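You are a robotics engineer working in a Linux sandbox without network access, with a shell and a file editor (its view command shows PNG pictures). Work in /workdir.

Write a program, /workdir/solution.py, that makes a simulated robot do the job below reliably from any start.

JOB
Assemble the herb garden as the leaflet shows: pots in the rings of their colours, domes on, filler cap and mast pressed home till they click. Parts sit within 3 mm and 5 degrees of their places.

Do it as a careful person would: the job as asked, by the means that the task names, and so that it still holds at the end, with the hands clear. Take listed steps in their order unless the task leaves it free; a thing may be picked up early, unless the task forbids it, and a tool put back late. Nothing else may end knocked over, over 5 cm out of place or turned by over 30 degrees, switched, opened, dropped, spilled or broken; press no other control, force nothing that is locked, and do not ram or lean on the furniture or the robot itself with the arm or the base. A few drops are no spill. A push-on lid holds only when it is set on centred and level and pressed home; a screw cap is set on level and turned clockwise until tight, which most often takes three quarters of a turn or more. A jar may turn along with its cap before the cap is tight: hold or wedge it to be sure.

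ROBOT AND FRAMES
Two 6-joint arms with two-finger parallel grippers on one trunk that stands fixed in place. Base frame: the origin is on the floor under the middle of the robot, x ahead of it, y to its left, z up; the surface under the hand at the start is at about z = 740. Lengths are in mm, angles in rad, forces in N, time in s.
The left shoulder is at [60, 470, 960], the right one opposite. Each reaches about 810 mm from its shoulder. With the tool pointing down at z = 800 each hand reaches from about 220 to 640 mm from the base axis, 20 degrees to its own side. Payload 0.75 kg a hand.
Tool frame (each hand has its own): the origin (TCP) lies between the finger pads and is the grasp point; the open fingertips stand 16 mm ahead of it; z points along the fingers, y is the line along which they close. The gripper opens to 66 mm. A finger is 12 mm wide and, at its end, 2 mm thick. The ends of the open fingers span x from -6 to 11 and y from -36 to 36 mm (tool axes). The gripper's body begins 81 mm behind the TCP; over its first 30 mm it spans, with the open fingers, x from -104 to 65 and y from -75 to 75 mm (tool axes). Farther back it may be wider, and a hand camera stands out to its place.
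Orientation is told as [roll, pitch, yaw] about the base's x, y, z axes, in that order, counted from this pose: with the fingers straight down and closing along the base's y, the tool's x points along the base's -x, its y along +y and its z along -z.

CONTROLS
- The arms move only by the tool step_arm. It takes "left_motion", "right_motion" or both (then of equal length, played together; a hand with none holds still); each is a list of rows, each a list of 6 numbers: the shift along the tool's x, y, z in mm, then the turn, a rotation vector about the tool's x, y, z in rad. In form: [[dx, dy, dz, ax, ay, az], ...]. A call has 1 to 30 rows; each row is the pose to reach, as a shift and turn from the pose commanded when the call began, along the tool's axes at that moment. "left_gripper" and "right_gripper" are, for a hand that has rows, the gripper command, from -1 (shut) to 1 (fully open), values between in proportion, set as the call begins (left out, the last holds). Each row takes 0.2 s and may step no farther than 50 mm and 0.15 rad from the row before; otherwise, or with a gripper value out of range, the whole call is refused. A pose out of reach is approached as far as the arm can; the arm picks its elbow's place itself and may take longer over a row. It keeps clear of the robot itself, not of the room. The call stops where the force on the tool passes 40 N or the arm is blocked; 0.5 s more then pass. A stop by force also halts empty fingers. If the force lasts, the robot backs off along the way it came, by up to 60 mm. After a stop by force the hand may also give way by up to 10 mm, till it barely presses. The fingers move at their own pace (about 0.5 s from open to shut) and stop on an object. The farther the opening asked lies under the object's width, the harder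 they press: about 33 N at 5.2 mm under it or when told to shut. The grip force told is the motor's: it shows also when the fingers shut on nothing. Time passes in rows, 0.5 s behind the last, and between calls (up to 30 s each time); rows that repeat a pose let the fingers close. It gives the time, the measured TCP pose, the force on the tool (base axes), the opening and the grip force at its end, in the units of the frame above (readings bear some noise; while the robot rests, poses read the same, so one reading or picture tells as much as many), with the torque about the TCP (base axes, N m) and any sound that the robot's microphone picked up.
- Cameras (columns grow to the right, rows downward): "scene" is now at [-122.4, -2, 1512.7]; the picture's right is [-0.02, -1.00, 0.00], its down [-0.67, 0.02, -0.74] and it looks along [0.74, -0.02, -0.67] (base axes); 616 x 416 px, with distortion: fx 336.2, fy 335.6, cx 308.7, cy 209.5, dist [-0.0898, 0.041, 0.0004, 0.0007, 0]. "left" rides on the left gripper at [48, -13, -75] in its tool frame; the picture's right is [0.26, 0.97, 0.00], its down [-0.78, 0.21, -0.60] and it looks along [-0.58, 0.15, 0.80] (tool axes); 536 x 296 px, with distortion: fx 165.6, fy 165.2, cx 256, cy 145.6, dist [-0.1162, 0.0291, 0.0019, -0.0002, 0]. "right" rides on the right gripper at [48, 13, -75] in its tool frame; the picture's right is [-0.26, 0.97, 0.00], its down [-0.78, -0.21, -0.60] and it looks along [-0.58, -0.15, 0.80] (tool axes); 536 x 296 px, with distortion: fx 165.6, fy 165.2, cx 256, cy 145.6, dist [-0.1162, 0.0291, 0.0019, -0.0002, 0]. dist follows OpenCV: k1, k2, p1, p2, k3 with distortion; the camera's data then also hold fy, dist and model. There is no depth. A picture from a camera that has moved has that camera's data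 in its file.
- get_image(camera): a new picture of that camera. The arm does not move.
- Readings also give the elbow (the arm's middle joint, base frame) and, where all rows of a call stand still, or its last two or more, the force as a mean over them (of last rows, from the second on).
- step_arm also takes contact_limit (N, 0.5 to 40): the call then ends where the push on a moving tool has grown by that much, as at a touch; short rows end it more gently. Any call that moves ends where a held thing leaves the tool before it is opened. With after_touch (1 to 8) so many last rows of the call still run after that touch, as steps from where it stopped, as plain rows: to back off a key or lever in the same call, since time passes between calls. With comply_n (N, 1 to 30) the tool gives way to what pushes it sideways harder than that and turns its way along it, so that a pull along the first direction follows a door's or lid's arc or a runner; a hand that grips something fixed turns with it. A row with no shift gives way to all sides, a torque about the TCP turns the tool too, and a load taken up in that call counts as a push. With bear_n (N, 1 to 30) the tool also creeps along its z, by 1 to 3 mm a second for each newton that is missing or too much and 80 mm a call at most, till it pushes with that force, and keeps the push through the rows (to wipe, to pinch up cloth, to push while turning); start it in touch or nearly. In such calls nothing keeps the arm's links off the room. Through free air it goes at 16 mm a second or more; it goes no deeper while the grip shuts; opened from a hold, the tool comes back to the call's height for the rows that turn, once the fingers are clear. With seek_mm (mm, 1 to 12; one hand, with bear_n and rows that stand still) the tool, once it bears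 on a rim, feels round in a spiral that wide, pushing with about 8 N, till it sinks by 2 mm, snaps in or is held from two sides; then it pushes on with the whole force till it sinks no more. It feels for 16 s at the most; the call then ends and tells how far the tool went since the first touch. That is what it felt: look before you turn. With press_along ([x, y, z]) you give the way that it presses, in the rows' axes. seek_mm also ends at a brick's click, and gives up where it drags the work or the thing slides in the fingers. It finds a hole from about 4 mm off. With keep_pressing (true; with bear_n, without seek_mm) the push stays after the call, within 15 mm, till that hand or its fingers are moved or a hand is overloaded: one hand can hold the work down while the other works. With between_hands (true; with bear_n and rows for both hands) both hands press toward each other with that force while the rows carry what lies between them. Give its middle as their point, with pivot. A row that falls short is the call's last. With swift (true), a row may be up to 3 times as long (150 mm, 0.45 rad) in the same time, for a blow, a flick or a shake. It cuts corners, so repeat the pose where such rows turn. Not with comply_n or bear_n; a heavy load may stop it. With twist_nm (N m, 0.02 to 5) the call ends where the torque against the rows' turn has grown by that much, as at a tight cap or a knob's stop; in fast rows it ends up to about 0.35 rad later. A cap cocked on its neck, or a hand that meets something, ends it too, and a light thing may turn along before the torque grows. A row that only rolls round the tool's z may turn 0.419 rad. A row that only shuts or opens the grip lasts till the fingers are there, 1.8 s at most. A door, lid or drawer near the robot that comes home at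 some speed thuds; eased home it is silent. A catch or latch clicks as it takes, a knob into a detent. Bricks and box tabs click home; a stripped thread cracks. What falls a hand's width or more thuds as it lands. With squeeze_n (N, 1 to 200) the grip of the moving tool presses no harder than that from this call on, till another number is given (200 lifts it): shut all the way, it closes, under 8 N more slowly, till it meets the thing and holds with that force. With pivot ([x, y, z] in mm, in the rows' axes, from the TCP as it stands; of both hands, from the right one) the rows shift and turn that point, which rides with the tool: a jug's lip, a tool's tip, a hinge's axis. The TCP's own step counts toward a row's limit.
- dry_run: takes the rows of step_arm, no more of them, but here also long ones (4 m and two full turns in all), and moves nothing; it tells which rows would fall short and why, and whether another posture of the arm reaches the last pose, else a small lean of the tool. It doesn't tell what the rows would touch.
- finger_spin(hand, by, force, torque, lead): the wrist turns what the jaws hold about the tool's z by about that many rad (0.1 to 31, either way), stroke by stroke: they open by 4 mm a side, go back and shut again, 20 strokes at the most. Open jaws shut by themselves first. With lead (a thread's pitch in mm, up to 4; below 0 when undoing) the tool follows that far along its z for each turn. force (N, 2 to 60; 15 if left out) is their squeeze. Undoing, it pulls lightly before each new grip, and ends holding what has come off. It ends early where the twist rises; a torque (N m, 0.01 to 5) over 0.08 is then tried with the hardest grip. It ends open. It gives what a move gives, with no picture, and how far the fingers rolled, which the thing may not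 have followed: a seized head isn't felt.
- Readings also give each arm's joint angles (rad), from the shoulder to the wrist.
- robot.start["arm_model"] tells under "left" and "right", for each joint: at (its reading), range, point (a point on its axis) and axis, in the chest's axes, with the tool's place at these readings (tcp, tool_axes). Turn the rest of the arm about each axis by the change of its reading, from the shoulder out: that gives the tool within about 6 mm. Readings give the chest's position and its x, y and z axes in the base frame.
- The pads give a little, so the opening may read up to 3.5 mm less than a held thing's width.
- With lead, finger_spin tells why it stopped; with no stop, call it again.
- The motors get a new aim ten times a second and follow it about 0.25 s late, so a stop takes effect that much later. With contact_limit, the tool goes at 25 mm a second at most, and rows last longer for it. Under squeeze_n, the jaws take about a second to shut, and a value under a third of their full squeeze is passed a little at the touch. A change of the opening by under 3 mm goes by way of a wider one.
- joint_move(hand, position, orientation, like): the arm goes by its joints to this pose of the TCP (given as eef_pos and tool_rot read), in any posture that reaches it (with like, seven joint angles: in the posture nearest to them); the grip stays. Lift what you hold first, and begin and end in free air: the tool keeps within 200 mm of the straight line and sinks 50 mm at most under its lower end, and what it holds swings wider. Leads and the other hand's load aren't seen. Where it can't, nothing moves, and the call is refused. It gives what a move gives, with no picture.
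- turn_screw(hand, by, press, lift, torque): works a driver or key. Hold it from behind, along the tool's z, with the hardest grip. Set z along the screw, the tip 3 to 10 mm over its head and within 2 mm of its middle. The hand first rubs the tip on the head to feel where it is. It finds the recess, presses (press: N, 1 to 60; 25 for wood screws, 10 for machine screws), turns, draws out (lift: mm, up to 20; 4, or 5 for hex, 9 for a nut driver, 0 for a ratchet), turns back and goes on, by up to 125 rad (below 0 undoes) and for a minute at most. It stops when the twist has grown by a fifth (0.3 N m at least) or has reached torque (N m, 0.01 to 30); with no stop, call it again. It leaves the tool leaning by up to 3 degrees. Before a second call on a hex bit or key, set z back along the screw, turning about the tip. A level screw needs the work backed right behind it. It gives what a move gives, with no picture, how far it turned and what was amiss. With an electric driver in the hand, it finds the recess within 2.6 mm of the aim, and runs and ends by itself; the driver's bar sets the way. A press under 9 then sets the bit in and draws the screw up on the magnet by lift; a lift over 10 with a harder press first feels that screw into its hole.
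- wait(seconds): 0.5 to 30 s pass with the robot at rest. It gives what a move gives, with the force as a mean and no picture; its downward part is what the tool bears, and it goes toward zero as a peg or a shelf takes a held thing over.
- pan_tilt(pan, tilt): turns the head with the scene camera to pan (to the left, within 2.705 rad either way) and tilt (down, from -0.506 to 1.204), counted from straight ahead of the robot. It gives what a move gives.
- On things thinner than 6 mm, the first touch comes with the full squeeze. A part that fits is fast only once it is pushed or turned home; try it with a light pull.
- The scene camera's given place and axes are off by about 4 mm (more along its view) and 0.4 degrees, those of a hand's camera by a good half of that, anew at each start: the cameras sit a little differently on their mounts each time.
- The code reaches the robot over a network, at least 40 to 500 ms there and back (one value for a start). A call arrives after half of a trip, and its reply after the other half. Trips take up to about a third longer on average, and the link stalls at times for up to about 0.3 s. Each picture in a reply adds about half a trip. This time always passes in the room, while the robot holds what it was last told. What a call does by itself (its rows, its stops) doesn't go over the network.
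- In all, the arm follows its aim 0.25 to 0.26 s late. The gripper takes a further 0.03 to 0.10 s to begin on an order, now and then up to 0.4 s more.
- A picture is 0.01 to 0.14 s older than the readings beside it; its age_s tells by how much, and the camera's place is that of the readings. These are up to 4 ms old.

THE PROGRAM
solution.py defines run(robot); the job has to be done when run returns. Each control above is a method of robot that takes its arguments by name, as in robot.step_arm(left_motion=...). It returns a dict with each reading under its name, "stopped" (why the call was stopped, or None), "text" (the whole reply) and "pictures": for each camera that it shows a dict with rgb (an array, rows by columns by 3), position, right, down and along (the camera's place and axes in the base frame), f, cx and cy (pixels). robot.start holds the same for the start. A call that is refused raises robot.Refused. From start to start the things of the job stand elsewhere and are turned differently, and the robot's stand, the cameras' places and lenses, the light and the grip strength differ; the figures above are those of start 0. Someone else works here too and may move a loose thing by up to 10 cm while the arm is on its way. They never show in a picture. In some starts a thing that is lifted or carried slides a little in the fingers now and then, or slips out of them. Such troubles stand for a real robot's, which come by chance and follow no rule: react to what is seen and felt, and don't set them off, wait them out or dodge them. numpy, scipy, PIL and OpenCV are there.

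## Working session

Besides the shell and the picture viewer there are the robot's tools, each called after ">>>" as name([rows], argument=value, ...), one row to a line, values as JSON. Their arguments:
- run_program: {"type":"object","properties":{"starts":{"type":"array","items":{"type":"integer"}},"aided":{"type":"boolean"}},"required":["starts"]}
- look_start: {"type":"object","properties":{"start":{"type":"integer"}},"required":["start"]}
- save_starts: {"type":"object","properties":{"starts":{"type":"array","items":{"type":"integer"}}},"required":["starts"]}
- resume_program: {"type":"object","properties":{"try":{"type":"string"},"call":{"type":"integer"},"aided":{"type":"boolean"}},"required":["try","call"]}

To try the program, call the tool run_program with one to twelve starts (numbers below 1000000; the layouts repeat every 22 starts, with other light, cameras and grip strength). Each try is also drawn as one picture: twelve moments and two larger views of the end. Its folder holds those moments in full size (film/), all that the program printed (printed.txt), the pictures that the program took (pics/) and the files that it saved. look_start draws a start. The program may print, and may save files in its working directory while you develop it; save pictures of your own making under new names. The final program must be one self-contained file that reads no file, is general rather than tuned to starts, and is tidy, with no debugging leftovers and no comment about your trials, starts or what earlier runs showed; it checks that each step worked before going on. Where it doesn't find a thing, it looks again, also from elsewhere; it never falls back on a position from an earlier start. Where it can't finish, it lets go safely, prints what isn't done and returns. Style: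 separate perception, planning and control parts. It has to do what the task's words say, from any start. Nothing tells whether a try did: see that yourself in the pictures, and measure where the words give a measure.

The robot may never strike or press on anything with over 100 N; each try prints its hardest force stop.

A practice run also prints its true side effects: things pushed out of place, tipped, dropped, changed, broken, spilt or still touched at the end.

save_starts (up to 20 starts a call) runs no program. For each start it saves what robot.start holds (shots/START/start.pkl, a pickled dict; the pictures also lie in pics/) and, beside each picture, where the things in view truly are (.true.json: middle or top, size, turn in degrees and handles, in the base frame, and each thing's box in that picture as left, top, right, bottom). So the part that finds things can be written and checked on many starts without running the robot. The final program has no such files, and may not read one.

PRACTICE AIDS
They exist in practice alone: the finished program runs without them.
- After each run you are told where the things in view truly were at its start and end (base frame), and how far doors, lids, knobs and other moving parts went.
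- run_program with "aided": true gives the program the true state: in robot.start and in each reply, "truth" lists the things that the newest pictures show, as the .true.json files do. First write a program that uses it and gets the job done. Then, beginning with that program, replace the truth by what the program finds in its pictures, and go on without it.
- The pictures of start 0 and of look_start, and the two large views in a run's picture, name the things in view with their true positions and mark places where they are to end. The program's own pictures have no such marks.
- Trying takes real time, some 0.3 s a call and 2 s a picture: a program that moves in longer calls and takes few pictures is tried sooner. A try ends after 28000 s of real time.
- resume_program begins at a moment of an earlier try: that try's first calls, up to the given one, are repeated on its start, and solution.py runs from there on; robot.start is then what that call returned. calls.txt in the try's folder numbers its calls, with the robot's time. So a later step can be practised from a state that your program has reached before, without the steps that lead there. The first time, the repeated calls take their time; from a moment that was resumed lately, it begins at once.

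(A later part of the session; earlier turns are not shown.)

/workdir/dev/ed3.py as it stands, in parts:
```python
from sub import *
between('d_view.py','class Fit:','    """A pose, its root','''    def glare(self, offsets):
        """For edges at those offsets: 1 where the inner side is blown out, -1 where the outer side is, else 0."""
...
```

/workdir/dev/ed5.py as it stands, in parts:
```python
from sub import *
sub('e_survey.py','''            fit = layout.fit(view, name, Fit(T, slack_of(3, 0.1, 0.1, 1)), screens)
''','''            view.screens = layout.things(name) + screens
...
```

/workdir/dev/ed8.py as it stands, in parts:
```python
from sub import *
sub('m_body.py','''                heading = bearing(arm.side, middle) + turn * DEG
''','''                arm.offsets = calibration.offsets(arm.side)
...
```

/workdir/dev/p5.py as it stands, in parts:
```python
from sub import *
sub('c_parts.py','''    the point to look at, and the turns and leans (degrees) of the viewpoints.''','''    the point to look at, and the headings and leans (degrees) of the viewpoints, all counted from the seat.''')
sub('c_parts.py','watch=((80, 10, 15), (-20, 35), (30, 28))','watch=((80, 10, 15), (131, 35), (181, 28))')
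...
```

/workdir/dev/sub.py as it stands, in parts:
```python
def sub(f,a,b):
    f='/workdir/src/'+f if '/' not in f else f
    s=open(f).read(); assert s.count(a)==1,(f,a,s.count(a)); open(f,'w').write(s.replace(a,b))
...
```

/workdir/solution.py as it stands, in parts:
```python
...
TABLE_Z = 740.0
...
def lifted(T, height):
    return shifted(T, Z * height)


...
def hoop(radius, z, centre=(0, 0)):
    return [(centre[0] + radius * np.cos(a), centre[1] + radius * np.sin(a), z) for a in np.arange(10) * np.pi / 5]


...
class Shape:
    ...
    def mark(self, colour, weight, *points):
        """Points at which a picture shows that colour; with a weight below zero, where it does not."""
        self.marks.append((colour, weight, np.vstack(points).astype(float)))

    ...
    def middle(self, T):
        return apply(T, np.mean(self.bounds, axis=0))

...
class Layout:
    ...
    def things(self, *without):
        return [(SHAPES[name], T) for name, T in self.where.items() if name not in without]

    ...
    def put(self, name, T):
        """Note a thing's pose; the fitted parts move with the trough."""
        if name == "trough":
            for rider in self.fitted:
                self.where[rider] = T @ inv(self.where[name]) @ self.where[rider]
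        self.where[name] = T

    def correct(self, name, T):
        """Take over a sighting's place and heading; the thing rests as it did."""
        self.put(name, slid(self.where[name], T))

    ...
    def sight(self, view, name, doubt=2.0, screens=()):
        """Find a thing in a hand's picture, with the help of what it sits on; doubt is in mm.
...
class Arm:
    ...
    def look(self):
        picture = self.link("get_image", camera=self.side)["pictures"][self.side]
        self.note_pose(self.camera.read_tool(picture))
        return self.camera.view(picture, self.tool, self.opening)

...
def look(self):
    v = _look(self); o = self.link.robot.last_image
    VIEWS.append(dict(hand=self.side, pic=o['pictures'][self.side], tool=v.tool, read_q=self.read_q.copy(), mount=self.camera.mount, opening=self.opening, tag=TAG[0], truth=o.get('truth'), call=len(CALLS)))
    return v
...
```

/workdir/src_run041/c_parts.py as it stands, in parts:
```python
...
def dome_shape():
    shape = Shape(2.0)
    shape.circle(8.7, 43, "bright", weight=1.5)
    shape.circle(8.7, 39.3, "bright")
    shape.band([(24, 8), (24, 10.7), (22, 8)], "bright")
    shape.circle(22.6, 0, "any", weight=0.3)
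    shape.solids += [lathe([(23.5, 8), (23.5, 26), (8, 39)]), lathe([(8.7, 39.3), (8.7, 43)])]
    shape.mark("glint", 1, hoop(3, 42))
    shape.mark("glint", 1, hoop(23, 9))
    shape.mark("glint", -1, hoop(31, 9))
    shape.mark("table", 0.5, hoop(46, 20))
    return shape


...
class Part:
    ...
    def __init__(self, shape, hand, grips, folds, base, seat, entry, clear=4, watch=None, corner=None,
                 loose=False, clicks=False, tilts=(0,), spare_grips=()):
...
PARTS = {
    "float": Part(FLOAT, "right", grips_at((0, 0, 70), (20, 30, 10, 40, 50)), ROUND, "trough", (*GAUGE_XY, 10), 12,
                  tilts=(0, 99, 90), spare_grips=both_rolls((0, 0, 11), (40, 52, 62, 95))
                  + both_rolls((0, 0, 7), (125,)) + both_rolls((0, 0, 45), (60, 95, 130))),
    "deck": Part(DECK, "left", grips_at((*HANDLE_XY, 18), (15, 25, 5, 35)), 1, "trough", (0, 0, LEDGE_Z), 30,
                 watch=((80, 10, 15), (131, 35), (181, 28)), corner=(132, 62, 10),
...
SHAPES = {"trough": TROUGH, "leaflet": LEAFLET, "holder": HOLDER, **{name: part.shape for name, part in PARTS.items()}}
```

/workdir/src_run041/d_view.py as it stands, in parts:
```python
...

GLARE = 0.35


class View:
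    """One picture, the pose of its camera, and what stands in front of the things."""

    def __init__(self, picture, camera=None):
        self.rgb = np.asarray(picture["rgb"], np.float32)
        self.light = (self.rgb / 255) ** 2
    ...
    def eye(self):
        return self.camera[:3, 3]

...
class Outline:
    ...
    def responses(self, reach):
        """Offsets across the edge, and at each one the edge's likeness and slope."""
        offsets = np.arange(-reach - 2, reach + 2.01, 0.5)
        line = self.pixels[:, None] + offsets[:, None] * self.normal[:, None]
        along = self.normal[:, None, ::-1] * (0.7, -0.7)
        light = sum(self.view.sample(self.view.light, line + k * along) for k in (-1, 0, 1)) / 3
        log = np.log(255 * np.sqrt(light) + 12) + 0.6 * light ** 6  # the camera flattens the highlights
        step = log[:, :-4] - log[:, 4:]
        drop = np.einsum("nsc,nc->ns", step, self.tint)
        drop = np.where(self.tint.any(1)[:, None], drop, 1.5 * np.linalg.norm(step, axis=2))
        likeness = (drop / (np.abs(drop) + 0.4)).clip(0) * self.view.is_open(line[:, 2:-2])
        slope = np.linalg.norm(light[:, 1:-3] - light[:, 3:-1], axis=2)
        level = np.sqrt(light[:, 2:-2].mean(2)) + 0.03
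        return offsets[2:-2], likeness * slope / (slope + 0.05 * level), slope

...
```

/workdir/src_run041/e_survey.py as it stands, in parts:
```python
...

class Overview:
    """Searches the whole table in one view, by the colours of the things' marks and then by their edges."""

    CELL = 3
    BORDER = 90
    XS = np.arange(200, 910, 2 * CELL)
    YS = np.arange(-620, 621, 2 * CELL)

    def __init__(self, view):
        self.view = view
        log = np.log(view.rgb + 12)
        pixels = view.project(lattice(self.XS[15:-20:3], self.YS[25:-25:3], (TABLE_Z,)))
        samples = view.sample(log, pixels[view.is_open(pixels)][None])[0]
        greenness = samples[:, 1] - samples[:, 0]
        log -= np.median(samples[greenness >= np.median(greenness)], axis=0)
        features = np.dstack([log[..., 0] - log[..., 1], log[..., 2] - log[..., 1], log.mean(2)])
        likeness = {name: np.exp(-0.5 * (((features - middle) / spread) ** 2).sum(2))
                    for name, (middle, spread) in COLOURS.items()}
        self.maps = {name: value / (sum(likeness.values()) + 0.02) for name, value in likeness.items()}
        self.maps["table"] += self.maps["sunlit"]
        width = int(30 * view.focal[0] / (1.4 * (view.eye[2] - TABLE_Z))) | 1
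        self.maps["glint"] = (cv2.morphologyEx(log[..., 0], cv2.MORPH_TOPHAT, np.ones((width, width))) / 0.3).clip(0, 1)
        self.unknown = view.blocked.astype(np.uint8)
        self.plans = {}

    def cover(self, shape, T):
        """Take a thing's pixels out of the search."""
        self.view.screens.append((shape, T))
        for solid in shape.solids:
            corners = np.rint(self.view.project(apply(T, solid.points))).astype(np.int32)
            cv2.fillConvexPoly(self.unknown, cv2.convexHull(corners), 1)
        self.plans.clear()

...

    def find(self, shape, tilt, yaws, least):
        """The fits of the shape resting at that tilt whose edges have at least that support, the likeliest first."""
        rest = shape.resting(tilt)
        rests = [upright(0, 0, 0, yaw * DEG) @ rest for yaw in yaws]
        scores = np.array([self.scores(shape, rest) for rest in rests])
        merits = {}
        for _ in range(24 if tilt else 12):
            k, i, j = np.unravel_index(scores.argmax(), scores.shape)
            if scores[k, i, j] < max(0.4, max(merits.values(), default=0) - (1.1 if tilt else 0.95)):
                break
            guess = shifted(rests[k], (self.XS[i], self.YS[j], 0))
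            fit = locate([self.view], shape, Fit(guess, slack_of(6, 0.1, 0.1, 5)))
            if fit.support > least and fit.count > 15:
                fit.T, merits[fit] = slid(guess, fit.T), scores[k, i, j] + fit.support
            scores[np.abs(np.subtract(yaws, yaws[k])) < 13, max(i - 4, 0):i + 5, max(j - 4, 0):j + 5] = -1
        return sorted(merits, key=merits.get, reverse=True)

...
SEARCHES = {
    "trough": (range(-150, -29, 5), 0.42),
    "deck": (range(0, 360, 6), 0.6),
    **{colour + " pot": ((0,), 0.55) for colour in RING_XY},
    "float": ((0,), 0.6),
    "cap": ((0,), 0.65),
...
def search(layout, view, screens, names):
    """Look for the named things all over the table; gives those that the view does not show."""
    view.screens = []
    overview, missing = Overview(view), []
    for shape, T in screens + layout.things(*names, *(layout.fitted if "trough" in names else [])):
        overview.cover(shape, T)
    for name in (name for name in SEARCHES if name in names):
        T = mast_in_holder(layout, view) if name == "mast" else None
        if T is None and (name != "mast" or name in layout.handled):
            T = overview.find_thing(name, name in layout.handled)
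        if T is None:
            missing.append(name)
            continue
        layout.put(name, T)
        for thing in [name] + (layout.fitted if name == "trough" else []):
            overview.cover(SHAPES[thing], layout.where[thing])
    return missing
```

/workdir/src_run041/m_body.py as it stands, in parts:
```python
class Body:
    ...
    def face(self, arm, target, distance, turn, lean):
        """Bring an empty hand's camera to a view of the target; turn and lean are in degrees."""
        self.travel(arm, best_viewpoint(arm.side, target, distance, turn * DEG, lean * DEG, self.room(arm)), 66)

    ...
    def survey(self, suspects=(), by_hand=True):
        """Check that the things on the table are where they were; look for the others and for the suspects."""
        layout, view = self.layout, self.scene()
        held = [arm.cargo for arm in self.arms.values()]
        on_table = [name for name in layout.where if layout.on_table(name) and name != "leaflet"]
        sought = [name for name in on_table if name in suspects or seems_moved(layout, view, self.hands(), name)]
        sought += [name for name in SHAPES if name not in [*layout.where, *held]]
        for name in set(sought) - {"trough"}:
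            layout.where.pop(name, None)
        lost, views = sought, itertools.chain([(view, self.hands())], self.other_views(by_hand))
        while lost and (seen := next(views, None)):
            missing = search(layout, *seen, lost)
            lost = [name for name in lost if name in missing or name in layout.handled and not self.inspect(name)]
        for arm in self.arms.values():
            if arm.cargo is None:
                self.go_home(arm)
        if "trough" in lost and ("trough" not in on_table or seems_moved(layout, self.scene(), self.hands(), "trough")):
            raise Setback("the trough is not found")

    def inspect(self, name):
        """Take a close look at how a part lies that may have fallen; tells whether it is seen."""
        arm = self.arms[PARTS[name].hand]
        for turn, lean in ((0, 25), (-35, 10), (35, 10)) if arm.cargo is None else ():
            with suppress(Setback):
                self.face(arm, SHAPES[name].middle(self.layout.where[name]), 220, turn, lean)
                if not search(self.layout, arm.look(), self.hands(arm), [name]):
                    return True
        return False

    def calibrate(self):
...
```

```bash
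cd /workdir/dev; cat > t2.py <<'E'
from sub import sub
sub('d_view.py','''GLARE = 0.35

''','''GLARE = 0.35


def log_light(light):
    """The logarithm of the light, with the highlights stretched again that the camera flattens."""
    return np.log(255 * np.sqrt(light) + 12) + 0.6 * light ** 6

''')
sub('d_view.py','''        log = np.log(255 * np.sqrt(light) + 12) + 0.6 * light ** 6  # the camera flattens the highlights
''','''        log = log_light(light)
''')
sub('c_parts.py','''    shape.mark("glint", 1, hoop(3, 42))''','''    shape.mark("spot", 1, hoop(3, 42))''')
sub('e_survey.py','''class Overview:''','''def highlights(view):
    """Maps of what is brighter than its surroundings and under 30 mm wide: in some direction, and in all."""
    red, width = log_light(view.light[..., 0]), int(30 * view.focal[0] / (1.4 * (view.eye[2] - TABLE_Z))) | 1
    row, diagonal = np.ones((1, width), np.uint8), np.eye(int(0.71 * width) | 1, dtype=np.uint8)
    square, *lines = (cv2.morphologyEx(red, cv2.MORPH_TOPHAT, kernel)
                      for kernel in (row.T @ row, row, row.T, diagonal, diagonal[::-1]))
    return {"glint": (square / 0.3).clip(0, 1), "spot": (np.min(lines, axis=0) / 0.2).clip(0, 1)}


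class Overview:''')
sub('e_survey.py','''        width = int(30 * view.focal[0] / (1.4 * (view.eye[2] - TABLE_Z))) | 1
        self.maps["glint"] = (cv2.morphologyEx(log[..., 0], cv2.MORPH_TOPHAT, np.ones((width, width))) / 0.3).clip(0, 1)
        self.unknown = view.blocked.astype(np.uint8)
        self.plans = {}
''','''        self.maps.update(highlights(view))
        self.unknown = view.blocked.astype(np.uint8)
        self.plans, view.screens = {}, []
        for shape, T in known:
            self.cover(shape, T)
''')
sub('e_survey.py','''    def __init__(self, view):
        self.view = view
''','''    def __init__(self, view, known):
        self.view = view
''')
sub('e_survey.py','''    def find(self, shape, tilt, yaws, least):
        """The fits of the shape resting at that tilt whose edges have at least that support, the likeliest first."""''',
'''    def find(self, shape, tilt, yaws, least, least_score=0.4):
        """The fits of the shape resting at that tilt that have at least that support and score, the likeliest first."""''')
sub('e_survey.py','''max(0.4, max(merits''','''max(least_score, max(merits''')
sub('e_survey.py','''    view.screens = []
    overview, missing = Overview(view), []
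    for shape, T in screens + layout.things(*names, *(layout.fitted if "trough" in names else [])):
        overview.cover(shape, T)
''','''    overview = Overview(view, screens + layout.things(*names, *(layout.fitted if "trough" in names else [])))
    missing = []
''')
open('../src/e_survey.py','a').write('''

def hunches(layout, view, screens, name):
    """The poses at which the view hints that a thing stands, where glare or shade keeps it from showing plainly."""
    if name == "mast":
        return [lifted(layout.where["holder"], 8)] if "holder" in layout.where else []
    yaws, least = SEARCHES[name]
    fits = Overview(view, screens + layout.things()).find(SHAPES[name], 0, yaws, least - 0.25, 0.2)
    return [fit.T for fit in fits[:3]]
''')
sub('m_body.py','''            missing = search(layout, *seen, lost)
''','''            missing = [name for name in search(layout, *seen, lost) if not (by_hand and self.follow_hunches(name, *seen))]
''')
sub('m_body.py','''    def inspect(self, name):
        """Take a close look at how a part lies that may have fallen; tells whether it is seen."""
        arm = self.arms[PARTS[name].hand]
        for turn, lean in ((0, 25), (-35, 10), (35, 10)) if arm.cargo is None else ():
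            with suppress(Setback):
                self.face(arm, SHAPES[name].middle(self.layout.where[name]), 220, turn, lean)
                if not search(self.layout, arm.look(), self.hands(arm), [name]):
                    return True
        return False
''','''    def close_views(self, name):
        """Pictures of a thing from near by, each with the hand that it may show."""
        arm = self.arms[PARTS["mast" if name == "holder" else name].hand]
        for turn, lean in ((0, 25), (-35, 10), (35, 10)) if arm.cargo is None else ():
            with suppress(Setback):
                self.face(arm, SHAPES[name].middle(self.layout.where[name]), 220, turn, lean)
                yield arm.look(), self.hands(arm)

    def inspect(self, name):
        """Take a close look at how a part lies that may have fallen; tells whether it is seen."""
        return any(not search(self.layout, *seen, [name]) for seen in self.close_views(name))

    def confirm(self, name, guess):
        """Note a thing's pose if a close look bears the guess out; tells whether it does."""
        self.layout.put(name, guess)
        for view, hands in self.close_views(name):
            fit = self.layout.sight(view, name, 8, hands)
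            if fit is None:
                break
            if fit.count > 40:
                self.layout.correct(name, fit.T)
                return True
        del self.layout.where[name]
        return False

    def follow_hunches(self, name, view, hands):
        """Look for a loose thing that stands as it was laid out wherever the view hints at it."""
        is_laid_out = name not in (*self.layout.handled, "trough", "leaflet")
        return is_laid_out and any(self.confirm(name, guess) for guess in hunches(self.layout, view, hands, name))
''')
E
python t2.py; ./build.sh; awk 'length>120{print FILENAME": "FNR": "$0}' ../solution.py; head -c 1500 fall_eval.py
```

```text
2371 solution.py
../solution.py: 1837:             missing = [name for name in search(layout, *seen, lost) if not (by_hand and self.follow_hunches(name, *seen))]
from base import *
import time
D=pickle.load(open('falls.pkl','rb')); cams={}
def mk(e,c):
    if e['hand']=='scene': return View(e['pic'],View.camera_of(e['pic'])@c['mount'])
    k=(c['run'],e['hand'])
    if k not in cams:
        h=HandCamera.__new__(HandCamera); h.mount=e['mount']; w=View(e['pic'],pose(rotation=rot(X*np.pi))); h.size=w.rgb.shape[1::-1]
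        px=np.stack(np.meshgrid(*(np.arange(0.5,n,2) for n in h.size)),-1); h.rays=apply(h.mount@w.camera,w.on_plane(px,-200)); h.masks={}; cams[k]=h
    return cams[k].view(e['pic'],e['tool'],e['opening'])
def lay(c):
    L=Layout(); L.where={k:v for k,v in c['where'].items() if k!=c['name']}; L.fitted=list(c['fitted']); L.handled={c['name']}; return L
if __name__=='__main__':
  bad=0
  for n,c in enumerate(D):
    if sys.argv[1:] and not any(a in c['name'] for a in sys.argv[1:]): continue
    s='%2d %s %-11s true %3d'%(n,c['run'][-3:],c['name'],c['tilt']); name=c['name']; flag=False
    for k in ('scene','hand'):
        L=lay(c); t=time.time(); miss=search(L,mk(c[k],c),[],[name]); t=time.time()-t
        if miss: s+=' | %s MISSING'%k; flag=True; continue
        T=L.where[name]; e=norm((SHAPES[name].middle(T)-c['centre'])[:2]); wrong=abs(tilt_of(T)/DEG-c['tilt'])>12 or e>22; flag|=wrong
        s+=' | %s tilt %3.0f dir %4.0f err %2.0f %.1fs%s'%(k,tilt_of(T)/DEG,np.arctan2(T[1,2],T[0,2])/DEG*(20<tilt_of(T)/DEG<160),e,t,' WRONG'*int(wrong))
    if not miss:
        d=7
        for e in c['later'][:3]:
            f=L.sight
```

```bash
cd /workdir; wc -l src/*; cat src/m_body.py
```

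```text
   150 src/a_geometry.py
   149 src/b_shape.py
   288 src/c_parts.py
   218 src/d_view.py
    37 src/e_handcam.py
    86 src/e_layout.py
   166 src/e_survey.py
    62 src/f_kinematics.py
   155 src/g_routes.py
    54 src/h_calibration.py
   203 src/i_choices.py
   188 src/m_arm.py
   170 src/m_body.py
   175 src/n_fitting.py
   266 src/p_job.py
     4 src/z_run.py
  2371 total


class Body:
    """Both arms and the head, with what they know of the table."""

    HEAD_POSES = ((0.0, 0.8), (-0.2, 0.7), (0.2, 0.9))
    LOOKOUTS = ((600, 330, 0), (420, 300, -25), (520, 60, 0), (270, 230, 0))
    CALIBRATION_POSES = ((0, 25, 0), (-25, 35, -35), (25, 35, 35), (10, 15, -40), (-10, 15, 40))

    def __init__(self, robot):
        self.link = Link(robot)
        self.arms = {side: Arm(self.link, side) for side in SHOULDER}
        self.layout = Layout()
        self.head, self.head_mount = None, np.eye(4)

    def other(self, arm):
        return self.arms["left" if arm.side == "right" else "right"]

    def hands(self, *without):
        """The hands and their loads as posed shapes."""
        arms = [arm for arm in self.arms.values() if arm not in without]
        return ([(hand_shape(arm.opening), arm.tool) for arm in arms]
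                + [(SHAPES[arm.cargo], arm.tool @ arm.held) for arm in arms if arm.cargo])

    def room(self, arm, *without):
        other = self.other(arm)
        return Room(self.layout.things(*without) + self.hands(arm), arm_balls(other.side, other.q, other.opening))

    def travel(self, arm, goal, opening=None):
        cargo = apply(arm.held, SHAPES[arm.cargo].hull_points()) if arm.cargo else None
        path = goal is not None and route(arm.side, arm.q, goal, self.room(arm), max(arm.opening, opening or 0), cargo)
        if not path:
            raise Setback(f"no clear way for the {arm.side} arm")
        arm.run(path, opening=opening)
        arm.learn(path[-1])

    def face(self, arm, target, distance, turn, lean):
        """Bring an empty hand's camera to a view of the target; turn and lean are in degrees."""
        self.travel(arm, best_viewpoint(arm.side, target, distance, turn * DEG, lean * DEG, self.room(arm)), 66)

    def go_home(self, arm):
        """Clear the scene camera's view; a held part stays upright."""
        if arm.cargo:
            turn = rot(-Z * bearing(arm.side, arm.tool[:3, 3]))
            self.travel(arm, pose(arm.home[:3, 3] + (90, 0, -40), turn @ arm.tool[:3, :3]))
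        elif norm((arm.tool - arm.home)[:3, 3]) > 40:
            self.travel(arm, arm.home, opening=66)

    def scene(self, head=HEAD_POSES[0]):
        if head != self.head:
            self.link("pan_tilt", pan=head[0], tilt=head[1])
            self.head = head
        picture = self.link("get_image", camera="scene")["pictures"]["scene"]
        return View(picture, View.camera_of(picture) @ self.head_mount)

    # ---- finding the things

    def other_views(self, by_hand):
        """Pictures of the table from more and more places, each with the hands that it may show."""
        for head in self.HEAD_POSES[1:2 if by_hand else 3]:
            yield self.scene(head), self.hands()
        for side, sign in (("right", -1), ("left", 1)) if by_hand else ():
            arm = self.arms[side]
            for x, y, turn in self.LOOKOUTS if arm.cargo is None else ():
                with suppress(Setback):
                    self.face(arm, np.array([x, sign * y, TABLE_Z]), 330, sign * turn, 20)
                    yield arm.look(), self.hands(arm)
            self.go_home(arm)

    def survey(self, suspects=(), by_hand=True):
        """Check that the things on the table are where they were; look for the others and for the suspects."""
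        layout, view = self.layout, self.scene()
        held = [arm.cargo for arm in self.arms.values()]
        on_table = [name for name in layout.where if layout.on_table(name) and name != "leaflet"]
        sought = [name for name in on_table if name in suspects or seems_moved(layout, view, self.hands(), name)]
        sought += [name for name in SHAPES if name not in [*layout.where, *held]]
        for name in set(sought) - {"trough"}:
            layout.where.pop(name, None)
        lost, views = sought, itertools.chain([(view, self.hands())], self.other_views(by_hand))
        while lost and (seen := next(views, None)):
            missing = [name for name in search(layout, *seen, lost) if not (by_hand and self.follow_hunches(name, *seen))]
            lost = [name for name in lost if name in missing or name in layout.handled and not self.inspect(name)]
        for arm in self.arms.values():
            if arm.cargo is None:
                self.go_home(arm)
        if "trough" in lost and ("trough" not in on_table or seems_moved(layout, self.scene(), self.hands(), "trough")):
            raise Setback("the trough is not found")

    def close_views(self, name):
        """Pictures of a thing from near by, each with the hand that it may show."""
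        arm = self.arms[PARTS["mast" if name == "holder" else name].hand]
        for turn, lean in ((0, 25), (-35, 10), (35, 10)) if arm.cargo is None else ():
            with suppress(Setback):
                self.face(arm, SHAPES[name].middle(self.layout.where[name]), 220, turn, lean)
                yield arm.look(), self.hands(arm)

    def inspect(self, name):
        """Take a close look at how a part lies that may have fallen; tells whether it is seen."""
        return any(not search(self.layout, *seen, [name]) for seen in self.close_views(name))

    def confirm(self, name, guess):
        """Note a thing's pose if a close look bears the guess out; tells whether it does."""
        self.layout.put(name, guess)
        for view, hands in self.close_views(name):
            fit = self.layout.sight(view, name, 8, hands)
            if fit is None:
                break
            if fit.count > 40:
                self.layout.correct(name, fit.T)
                return True
        del self.layout.where[name]
        return False

    def follow_hunches(self, name, view, hands):
        """Look for a loose thing that stands as it was laid out wherever the view hints at it."""
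        is_laid_out = name not in (*self.layout.handled, "trough", "leaflet")
        return is_laid_out and any(self.confirm(name, guess) for guess in hunches(self.layout, view, hands, name))

    def calibrate(self):
        """Find the joints' offsets and the head camera's error from views of the trough."""
        first = self.layout.where["trough"]
        calibration, middle = Calibration(first), apply(first, (0, 0, 50))
        for arm in self.arms.values():
            for least, (turn, lean, spin) in itertools.product((0.62, 0.5), self.CALIBRATION_POSES):
                if least < 0.6 and calibration.is_settled(arm.side):
                    break
                arm.offsets = calibration.offsets(arm.side)
                heading = bearing(arm.side, middle) + turn * DEG
                with suppress(Setback):
                    self.travel(arm, viewpoint(arm.side, middle, 240, heading, lean * DEG, spin * DEG))
                    view = arm.look()
                    fit = self.layout.fit(view, "trough", calibration.expected(arm.side, arm.read_q))
                    if fit.support > least:
                        calibration.add(arm.side, arm.read_q, view.tool, fit)
            self.go_home(arm)
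        for side, arm in self.arms.items():
            arm.offsets = calibration.offsets(side)
        view = self.scene()
        again = self.layout.fit(view, "trough", Fit(first, slack_of(3, 0.1, 0.1, 1)))
        if again.support < 0.42 or norm((again.T - first)[:3, 3]) > 4:
            raise Setback("the trough has been moved")
        if not all(map(calibration.is_settled, self.arms)):
            raise Setback("the hands' cameras do not make out the trough")
        correction = calibration.trough() @ inv(levelled(again.T, TABLE_Z))
        self.head_mount = self.head_mount @ inv(view.camera) @ correction @ view.camera
        self.layout.where = {name: correction @ T for name, T in self.layout.where.items()}

    # ---- a held part

    def check_hold(self, arm):
        """Find the held part again; gives how it has moved in the tool frame."""
        arm.feel_cargo()
        view, loose = arm.look(), slip_slack(arm.tool, arm.held)
        sliding = Fit(view.tool, loose).loosened(np.r_[0, 0, 7, 0, 0, 0][:, None]).slack
        lies = arm.tool @ arm.held
        over_pinch = apply(lies, SHAPES[arm.cargo].hull_points())[:, 2].max() - apply(arm.tool, PINCH)[2]
        sags = [sag for sag in (0, 14, 28, 42) if sag < max(over_pinch, 0) + 8]
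        found = self.layout.track(view, arm.cargo, Fit(lies), 0.4 * loose, sliding, sags=sags)
        before, arm.held = arm.held, arm.held if found is None else inv(arm.tool) @ found[0].T
        return arm.held @ inv(before)

    def lift_clear(self, arm, level):
        """Raise the held part to that level, however it slides in the fingers; tells whether it got there."""
        for _ in range(4):
            short = level - SHAPES[arm.cargo].lowest(arm.tool @ arm.held)
            if short < 8:
                return True
            arm.glide(drawn_in(arm.side, lifted(arm.tool, short), REACH), step=10)
            self.check_hold(arm)
        return False
```

```bash
cd /workdir; cat src/e_survey.py; diff -r src src_run041 | head -300
```

```text
# Colours as log(red / green), log(blue / green) and log brightness, counted from the shaded table's; and their spreads.
COLOURS = {
    "table": ((0.0, 0.0, 0.0), (0.07, 0.07, 0.35)),
    "sunlit": ((0.08, 0.02, 0.45), (0.06, 0.07, 0.25)),
    "pale": ((0.24, 0.09, 0.45), (0.06, 0.09, 0.25)),
    "wood": ((0.36, -0.1, 0.3), (0.06, 0.09, 0.25)),
    "black": ((0.17, 0.15, -0.95), (0.12, 0.12, 0.4)),
    "green": ((-0.43, -0.42, -0.7), (0.16, 0.2, 0.4)),
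    "yellow": ((0.39, -0.97, -0.2), (0.12, 0.25, 0.4)),
    "purple": ((0.54, 0.71, -0.6), (0.18, 0.22, 0.4)),
    "blue": ((-0.35, 0.62, -0.15), (0.2, 0.2, 0.4)),
    "orange": ((0.56, -0.38, 0.1), (0.12, 0.14, 0.3)),
}


def highlights(view):
    """Maps of what is brighter than its surroundings and under 30 mm wide: in some direction, and in all."""
    red, width = log_light(view.light[..., 0]), int(30 * view.focal[0] / (1.4 * (view.eye[2] - TABLE_Z))) | 1
    row, diagonal = np.ones((1, width), np.uint8), np.eye(int(0.71 * width) | 1, dtype=np.uint8)
    square, *lines = (cv2.morphologyEx(red, cv2.MORPH_TOPHAT, kernel)
                      for kernel in (row.T @ row, row, row.T, diagonal, diagonal[::-1]))
    return {"glint": (square / 0.3).clip(0, 1), "spot": (np.min(lines, axis=0) / 0.2).clip(0, 1)}


class Overview:
    """Searches the whole table in one view, by the colours of the things' marks and then by their edges."""

    CELL = 3
    BORDER = 90
    XS = np.arange(200, 910, 2 * CELL)
    YS = np.arange(-620, 621, 2 * CELL)

    def __init__(self, view, known):
        self.view = view
        log = np.log(view.rgb + 12)
        pixels = view.project(lattice(self.XS[15:-20:3], self.YS[25:-25:3], (TABLE_Z,)))
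        samples = view.sample(log, pixels[view.is_open(pixels)][None])[0]
        greenness = samples[:, 1] - samples[:, 0]
        log -= np.median(samples[greenness >= np.median(greenness)], axis=0)
        features = np.dstack([log[..., 0] - log[..., 1], log[..., 2] - log[..., 1], log.mean(2)])
        likeness = {name: np.exp(-0.5 * (((features - middle) / spread) ** 2).sum(2))
                    for name, (middle, spread) in COLOURS.items()}
        self.maps = {name: value / (sum(likeness.values()) + 0.02) for name, value in likeness.items()}
        self.maps["table"] += self.maps["sunlit"]
        self.maps.update(highlights(view))
        self.unknown = view.blocked.astype(np.uint8)
        self.plans, view.screens = {}, []
        for shape, T in known:
            self.cover(shape, T)

    def cover(self, shape, T):
        """Take a thing's pixels out of the search."""
        self.view.screens.append((shape, T))
        for solid in shape.solids:
            corners = np.rint(self.view.project(apply(T, solid.points))).astype(np.int32)
            cv2.fillConvexPoly(self.unknown, cv2.convexHull(corners), 1)
        self.plans.clear()

    def plan(self, colour, z):
        """How well the picture shows the colour over each cell of the level plane at height z."""
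        if (colour, z) not in self.plans:
            xs, ys = (axis[0] + self.CELL * np.arange(-self.BORDER, 2 * len(axis) + self.BORDER)
                      for axis in (self.XS, self.YS))
            pixels = self.view.project(np.dstack([*np.meshgrid(xs, ys, indexing="ij"), np.full((len(xs), len(ys)), z)]))
            known = np.where(self.unknown, 0.15, self.maps[colour]).astype(np.float32)
            self.plans[colour, z] = np.where(self.view.is_open(pixels), self.view.sample(known, pixels), 0.15)
        return self.plans[colour, z]

    def scores(self, shape, rest):
        """How well the marks fit, up to 1, when the shape rests like that at each place on the table."""
        total = 0.0
        for colour, weight, points in shape.marks:
            for x, y, z in apply(rest, points):
                i, j = self.BORDER + round(x / self.CELL), self.BORDER + round(y / self.CELL)
                plan = self.plan(colour, 2 * round(z / 2))
                total = total + weight / len(points) * plan[i:i + 2 * len(self.XS):2, j:j + 2 * len(self.YS):2]
        return total / sum(max(weight, 0) for _, weight, _ in shape.marks)

    def find(self, shape, tilt, yaws, least, least_score=0.4):
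        """The fits of the shape resting at that tilt that have at least that support and score, the likeliest first."""
        rest = shape.resting(tilt)
        rests = [upright(0, 0, 0, yaw * DEG) @ rest for yaw in yaws]
        scores = np.array([self.scores(shape, rest) for rest in rests])
        merits = {}
        for _ in range(24 if tilt else 12):
            k, i, j = np.unravel_index(scores.argmax(), scores.shape)
            if scores[k, i, j] < max(least_score, max(merits.values(), default=0) - (1.1 if tilt else 0.95)):
                break
            guess = shifted(rests[k], (self.XS[i], self.YS[j], 0))
            fit = locate([self.view], shape, Fit(guess, slack_of(6, 0.1, 0.1, 5)))
            if fit.support > least and fit.count > 15:
                fit.T, merits[fit] = slid(guess, fit.T), scores[k, i, j] + fit.support
            scores[np.abs(np.subtract(yaws, yaws[k])) < 13, max(i - 4, 0):i + 5, max(j - 4, 0):j + 5] = -1
        return sorted(merits, key=merits.get, reverse=True)

    def find_thing(self, name, may_have_fallen):
        """The pose of the thing, or None. Of the ways to rest that fit well, the one that explains most counts."""
        shape, (yaws, least) = SHAPES[name], SEARCHES[name]
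        fits = self.find(shape, 0, yaws, min(least, 0.58) if may_have_fallen else least)[:1]
        for tilt in filter(None, PARTS[name].tilts if may_have_fallen else ()):
            fits += self.find(shape, tilt, yaws if tilt == 180 else range(0, 360, 15 if len(yaws) == 1 else 6), 0.58)
        if not fits:
            return None
        best = max(fits, key=lambda fit: fit.support)
        is_close = norm(best.T[:3, 3] - self.view.eye) < 400
        return max((fit for fit in fits if fit.support > best.support - (0.14 if is_close else 0.05)), key=Fit.weight).T


# The things that stand on the table, the plainest first: their possible yaws, and the support that they need.
SEARCHES = {
    "trough": (range(-150, -29, 5), 0.42),
    "deck": (range(0, 360, 6), 0.6),
    **{colour + " pot": ((0,), 0.55) for colour in RING_XY},
    "float": ((0,), 0.6),
    "cap": ((0,), 0.65),
    "holder": (range(0, 90, 15), 0.6),
    "lamp": (range(0, 360, 6), 0.6),
    "leaflet": (range(-130, -49, 5), 0.3),
    "mast": (range(0, 90, 15), 0.7),
    **{colour + " dome": ((0,), 0.72) for colour in RING_XY},
}


def seems_moved(layout, view, screens, name):
    """Whether the view should show the thing at its noted place and does not."""
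    T, view.screens = layout.where[name], layout.things(name) + screens
    fit = refine([view], SHAPES[name], T, Fit(T, slack_of(4, 0.1, 0.1, 2)), (3, 2, 1.5))
    shift = twist_between(T, fit.T)
    in_sight = len(Outline(view, SHAPES[name], T)) > 30
    return in_sight and (fit.support < 0.42 or norm(shift[:3]) + 100 * norm(shift[3:]) > 14)


def mast_in_holder(layout, view):
    """The pose of the mast if the view shows it standing in its holder, or None."""
    if "holder" not in layout.where:
        return None
    fit = locate([view], MAST, Fit(lifted(layout.where["holder"], 8), slack_of(3, 0.1, 0.7, 1)))
    return levelled(fit.T, TABLE_Z + 8) if fit.support > 0.65 else None


def search(layout, view, screens, names):
    """Look for the named things all over the table; gives those that the view does not show."""
    overview = Overview(view, screens + layout.things(*names, *(layout.fitted if "trough" in names else [])))
    missing = []
    for name in (name for name in SEARCHES if name in names):
        T = mast_in_holder(layout, view) if name == "mast" else None
        if T is None and (name != "mast" or name in layout.handled):
            T = overview.find_thing(name, name in layout.handled)
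        if T is None:
            missing.append(name)
            continue
        layout.put(name, T)
        for thing in [name] + (layout.fitted if name == "trough" else []):
            overview.cover(SHAPES[thing], layout.where[thing])
    return missing


def hunches(layout, view, screens, name):
    """The poses at which the view hints that a thing stands, where glare or shade keeps it from showing plainly."""
    if name == "mast":
        return [lifted(layout.where["holder"], 8)] if "holder" in layout.where else []
    yaws, least = SEARCHES[name]
    fits = Overview(view, screens + layout.things()).find(SHAPES[name], 0, yaws, least - 0.25, 0.2)
    return [fit.T for fit in fits[:3]]
diff -r src/c_parts.py src_run041/c_parts.py
130c130
<     shape.mark("spot", 1, hoop(3, 42))
---
>     shape.mark("glint", 1, hoop(3, 42))
diff -r src/d_view.py src_run041/d_view.py
10,14d9
< def log_light(light):
<     """The logarithm of the light, with the highlights stretched again that the camera flattens."""
<     return np.log(255 * np.sqrt(light) + 12) + 0.6 * light ** 6
< 
< 
106c101
<         log = log_light(light)
---
>         log = np.log(255 * np.sqrt(light) + 12) + 0.6 * light ** 6  # the camera flattens the highlights
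diff -r src/e_survey.py src_run041/e_survey.py
18,26d17
< def highlights(view):
<     """Maps of what is brighter than its surroundings and under 30 mm wide: in some direction, and in all."""
<     red, width = log_light(view.light[..., 0]), int(30 * view.focal[0] / (1.4 * (view.eye[2] - TABLE_Z))) | 1
<     row, diagonal = np.ones((1, width), np.uint8), np.eye(int(0.71 * width) | 1, dtype=np.uint8)
<     square, *lines = (cv2.morphologyEx(red, cv2.MORPH_TOPHAT, kernel)
<                       for kernel in (row.T @ row, row, row.T, diagonal, diagonal[::-1]))
<     return {"glint": (square / 0.3).clip(0, 1), "spot": (np.min(lines, axis=0) / 0.2).clip(0, 1)}
< 
< 
35c26
<     def __init__(self, view, known):
---
>     def __init__(self, view):
47c38,39
<         self.maps.update(highlights(view))
---
>         width = int(30 * view.focal[0] / (1.4 * (view.eye[2] - TABLE_Z))) | 1
>         self.maps["glint"] = (cv2.morphologyEx(log[..., 0], cv2.MORPH_TOPHAT, np.ones((width, width))) / 0.3).clip(0, 1)
49,51c41
<         self.plans, view.screens = {}, []
<         for shape, T in known:
<             self.cover(shape, T)
---
>         self.plans = {}
81,82c71,72
<     def find(self, shape, tilt, yaws, least, least_score=0.4):
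<         """The fits of the shape resting at that tilt that have at least that support and score, the likeliest first."""
---
>     def find(self, shape, tilt, yaws, least):
>         """The fits of the shape resting at that tilt whose edges have at least that support, the likeliest first."""
89c79
<             if scores[k, i, j] < max(least_score, max(merits.values(), default=0) - (1.1 if tilt else 0.95)):
---
>             if scores[k, i, j] < max(0.4, max(merits.values(), default=0) - (1.1 if tilt else 0.95)):
145,146c135,138
<     overview = Overview(view, screens + layout.things(*names, *(layout.fitted if "trough" in names else [])))
<     missing = []
---
>     view.screens = []
>     overview, missing = Overview(view), []
>     for shape, T in screens + layout.things(*names, *(layout.fitted if "trough" in names else [])):
>         overview.cover(shape, T)
158,166d149
< 
< 
< def hunches(layout, view, screens, name):
<     """The poses at which the view hints that a thing stands, where glare or shade keeps it from showing plainly."""
<     if name == "mast":
<         return [lifted(layout.where["holder"], 8)] if "holder" in layout.where else []
<     yaws, least = SEARCHES[name]
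<     fits = Overview(view, screens + layout.things()).find(SHAPES[name], 0, yaws, least - 0.25, 0.2)
<     return [fit.T for fit in fits[:3]]
diff -r src/m_body.py src_run041/m_body.py
81c81
<             missing = [name for name in search(layout, *seen, lost) if not (by_hand and self.follow_hunches(name, *seen))]
---
>             missing = search(layout, *seen, lost)
89,91c89,91
<     def close_views(self, name):
<         """Pictures of a thing from near by, each with the hand that it may show."""
<         arm = self.arms[PARTS["mast" if name == "holder" else name].hand]
---
>     def inspect(self, name):
>         """Take a close look at how a part lies that may have fallen; tells whether it is seen."""
>         arm = self.arms[PARTS[name].hand]
95,111c95,96
<                 yield arm.look(), self.hands(arm)
< 
<     def inspect(self, name):
<         """Take a close look at how a part lies that may have fallen; tells whether it is seen."""
<         return any(not search(self.layout, *seen, [name]) for seen in self.close_views(name))
< 
<     def confirm(self, name, guess):
<         """Note a thing's pose if a close look bears the guess out; tells whether it does."""
<         self.layout.put(name, guess)
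<         for view, hands in self.close_views(name):
<             fit = self.layout.sight(view, name, 8, hands)
<             if fit is None:
<                 break
<             if fit.count > 40:
<                 self.layout.correct(name, fit.T)
<                 return True
<         del self.layout.where[name]
---
>                 if not search(self.layout, arm.look(), self.hands(arm), [name]):
>                     return True
113,117d97
< 
<     def follow_hunches(self, name, view, hands):
<         """Look for a loose thing that stands as it was laid out wherever the view hints at it."""
<         is_laid_out = name not in (*self.layout.handled, "trough", "leaflet")
<         return is_laid_out and any(self.confirm(name, guess) for guess in hunches(self.layout, view, hands, name))
```

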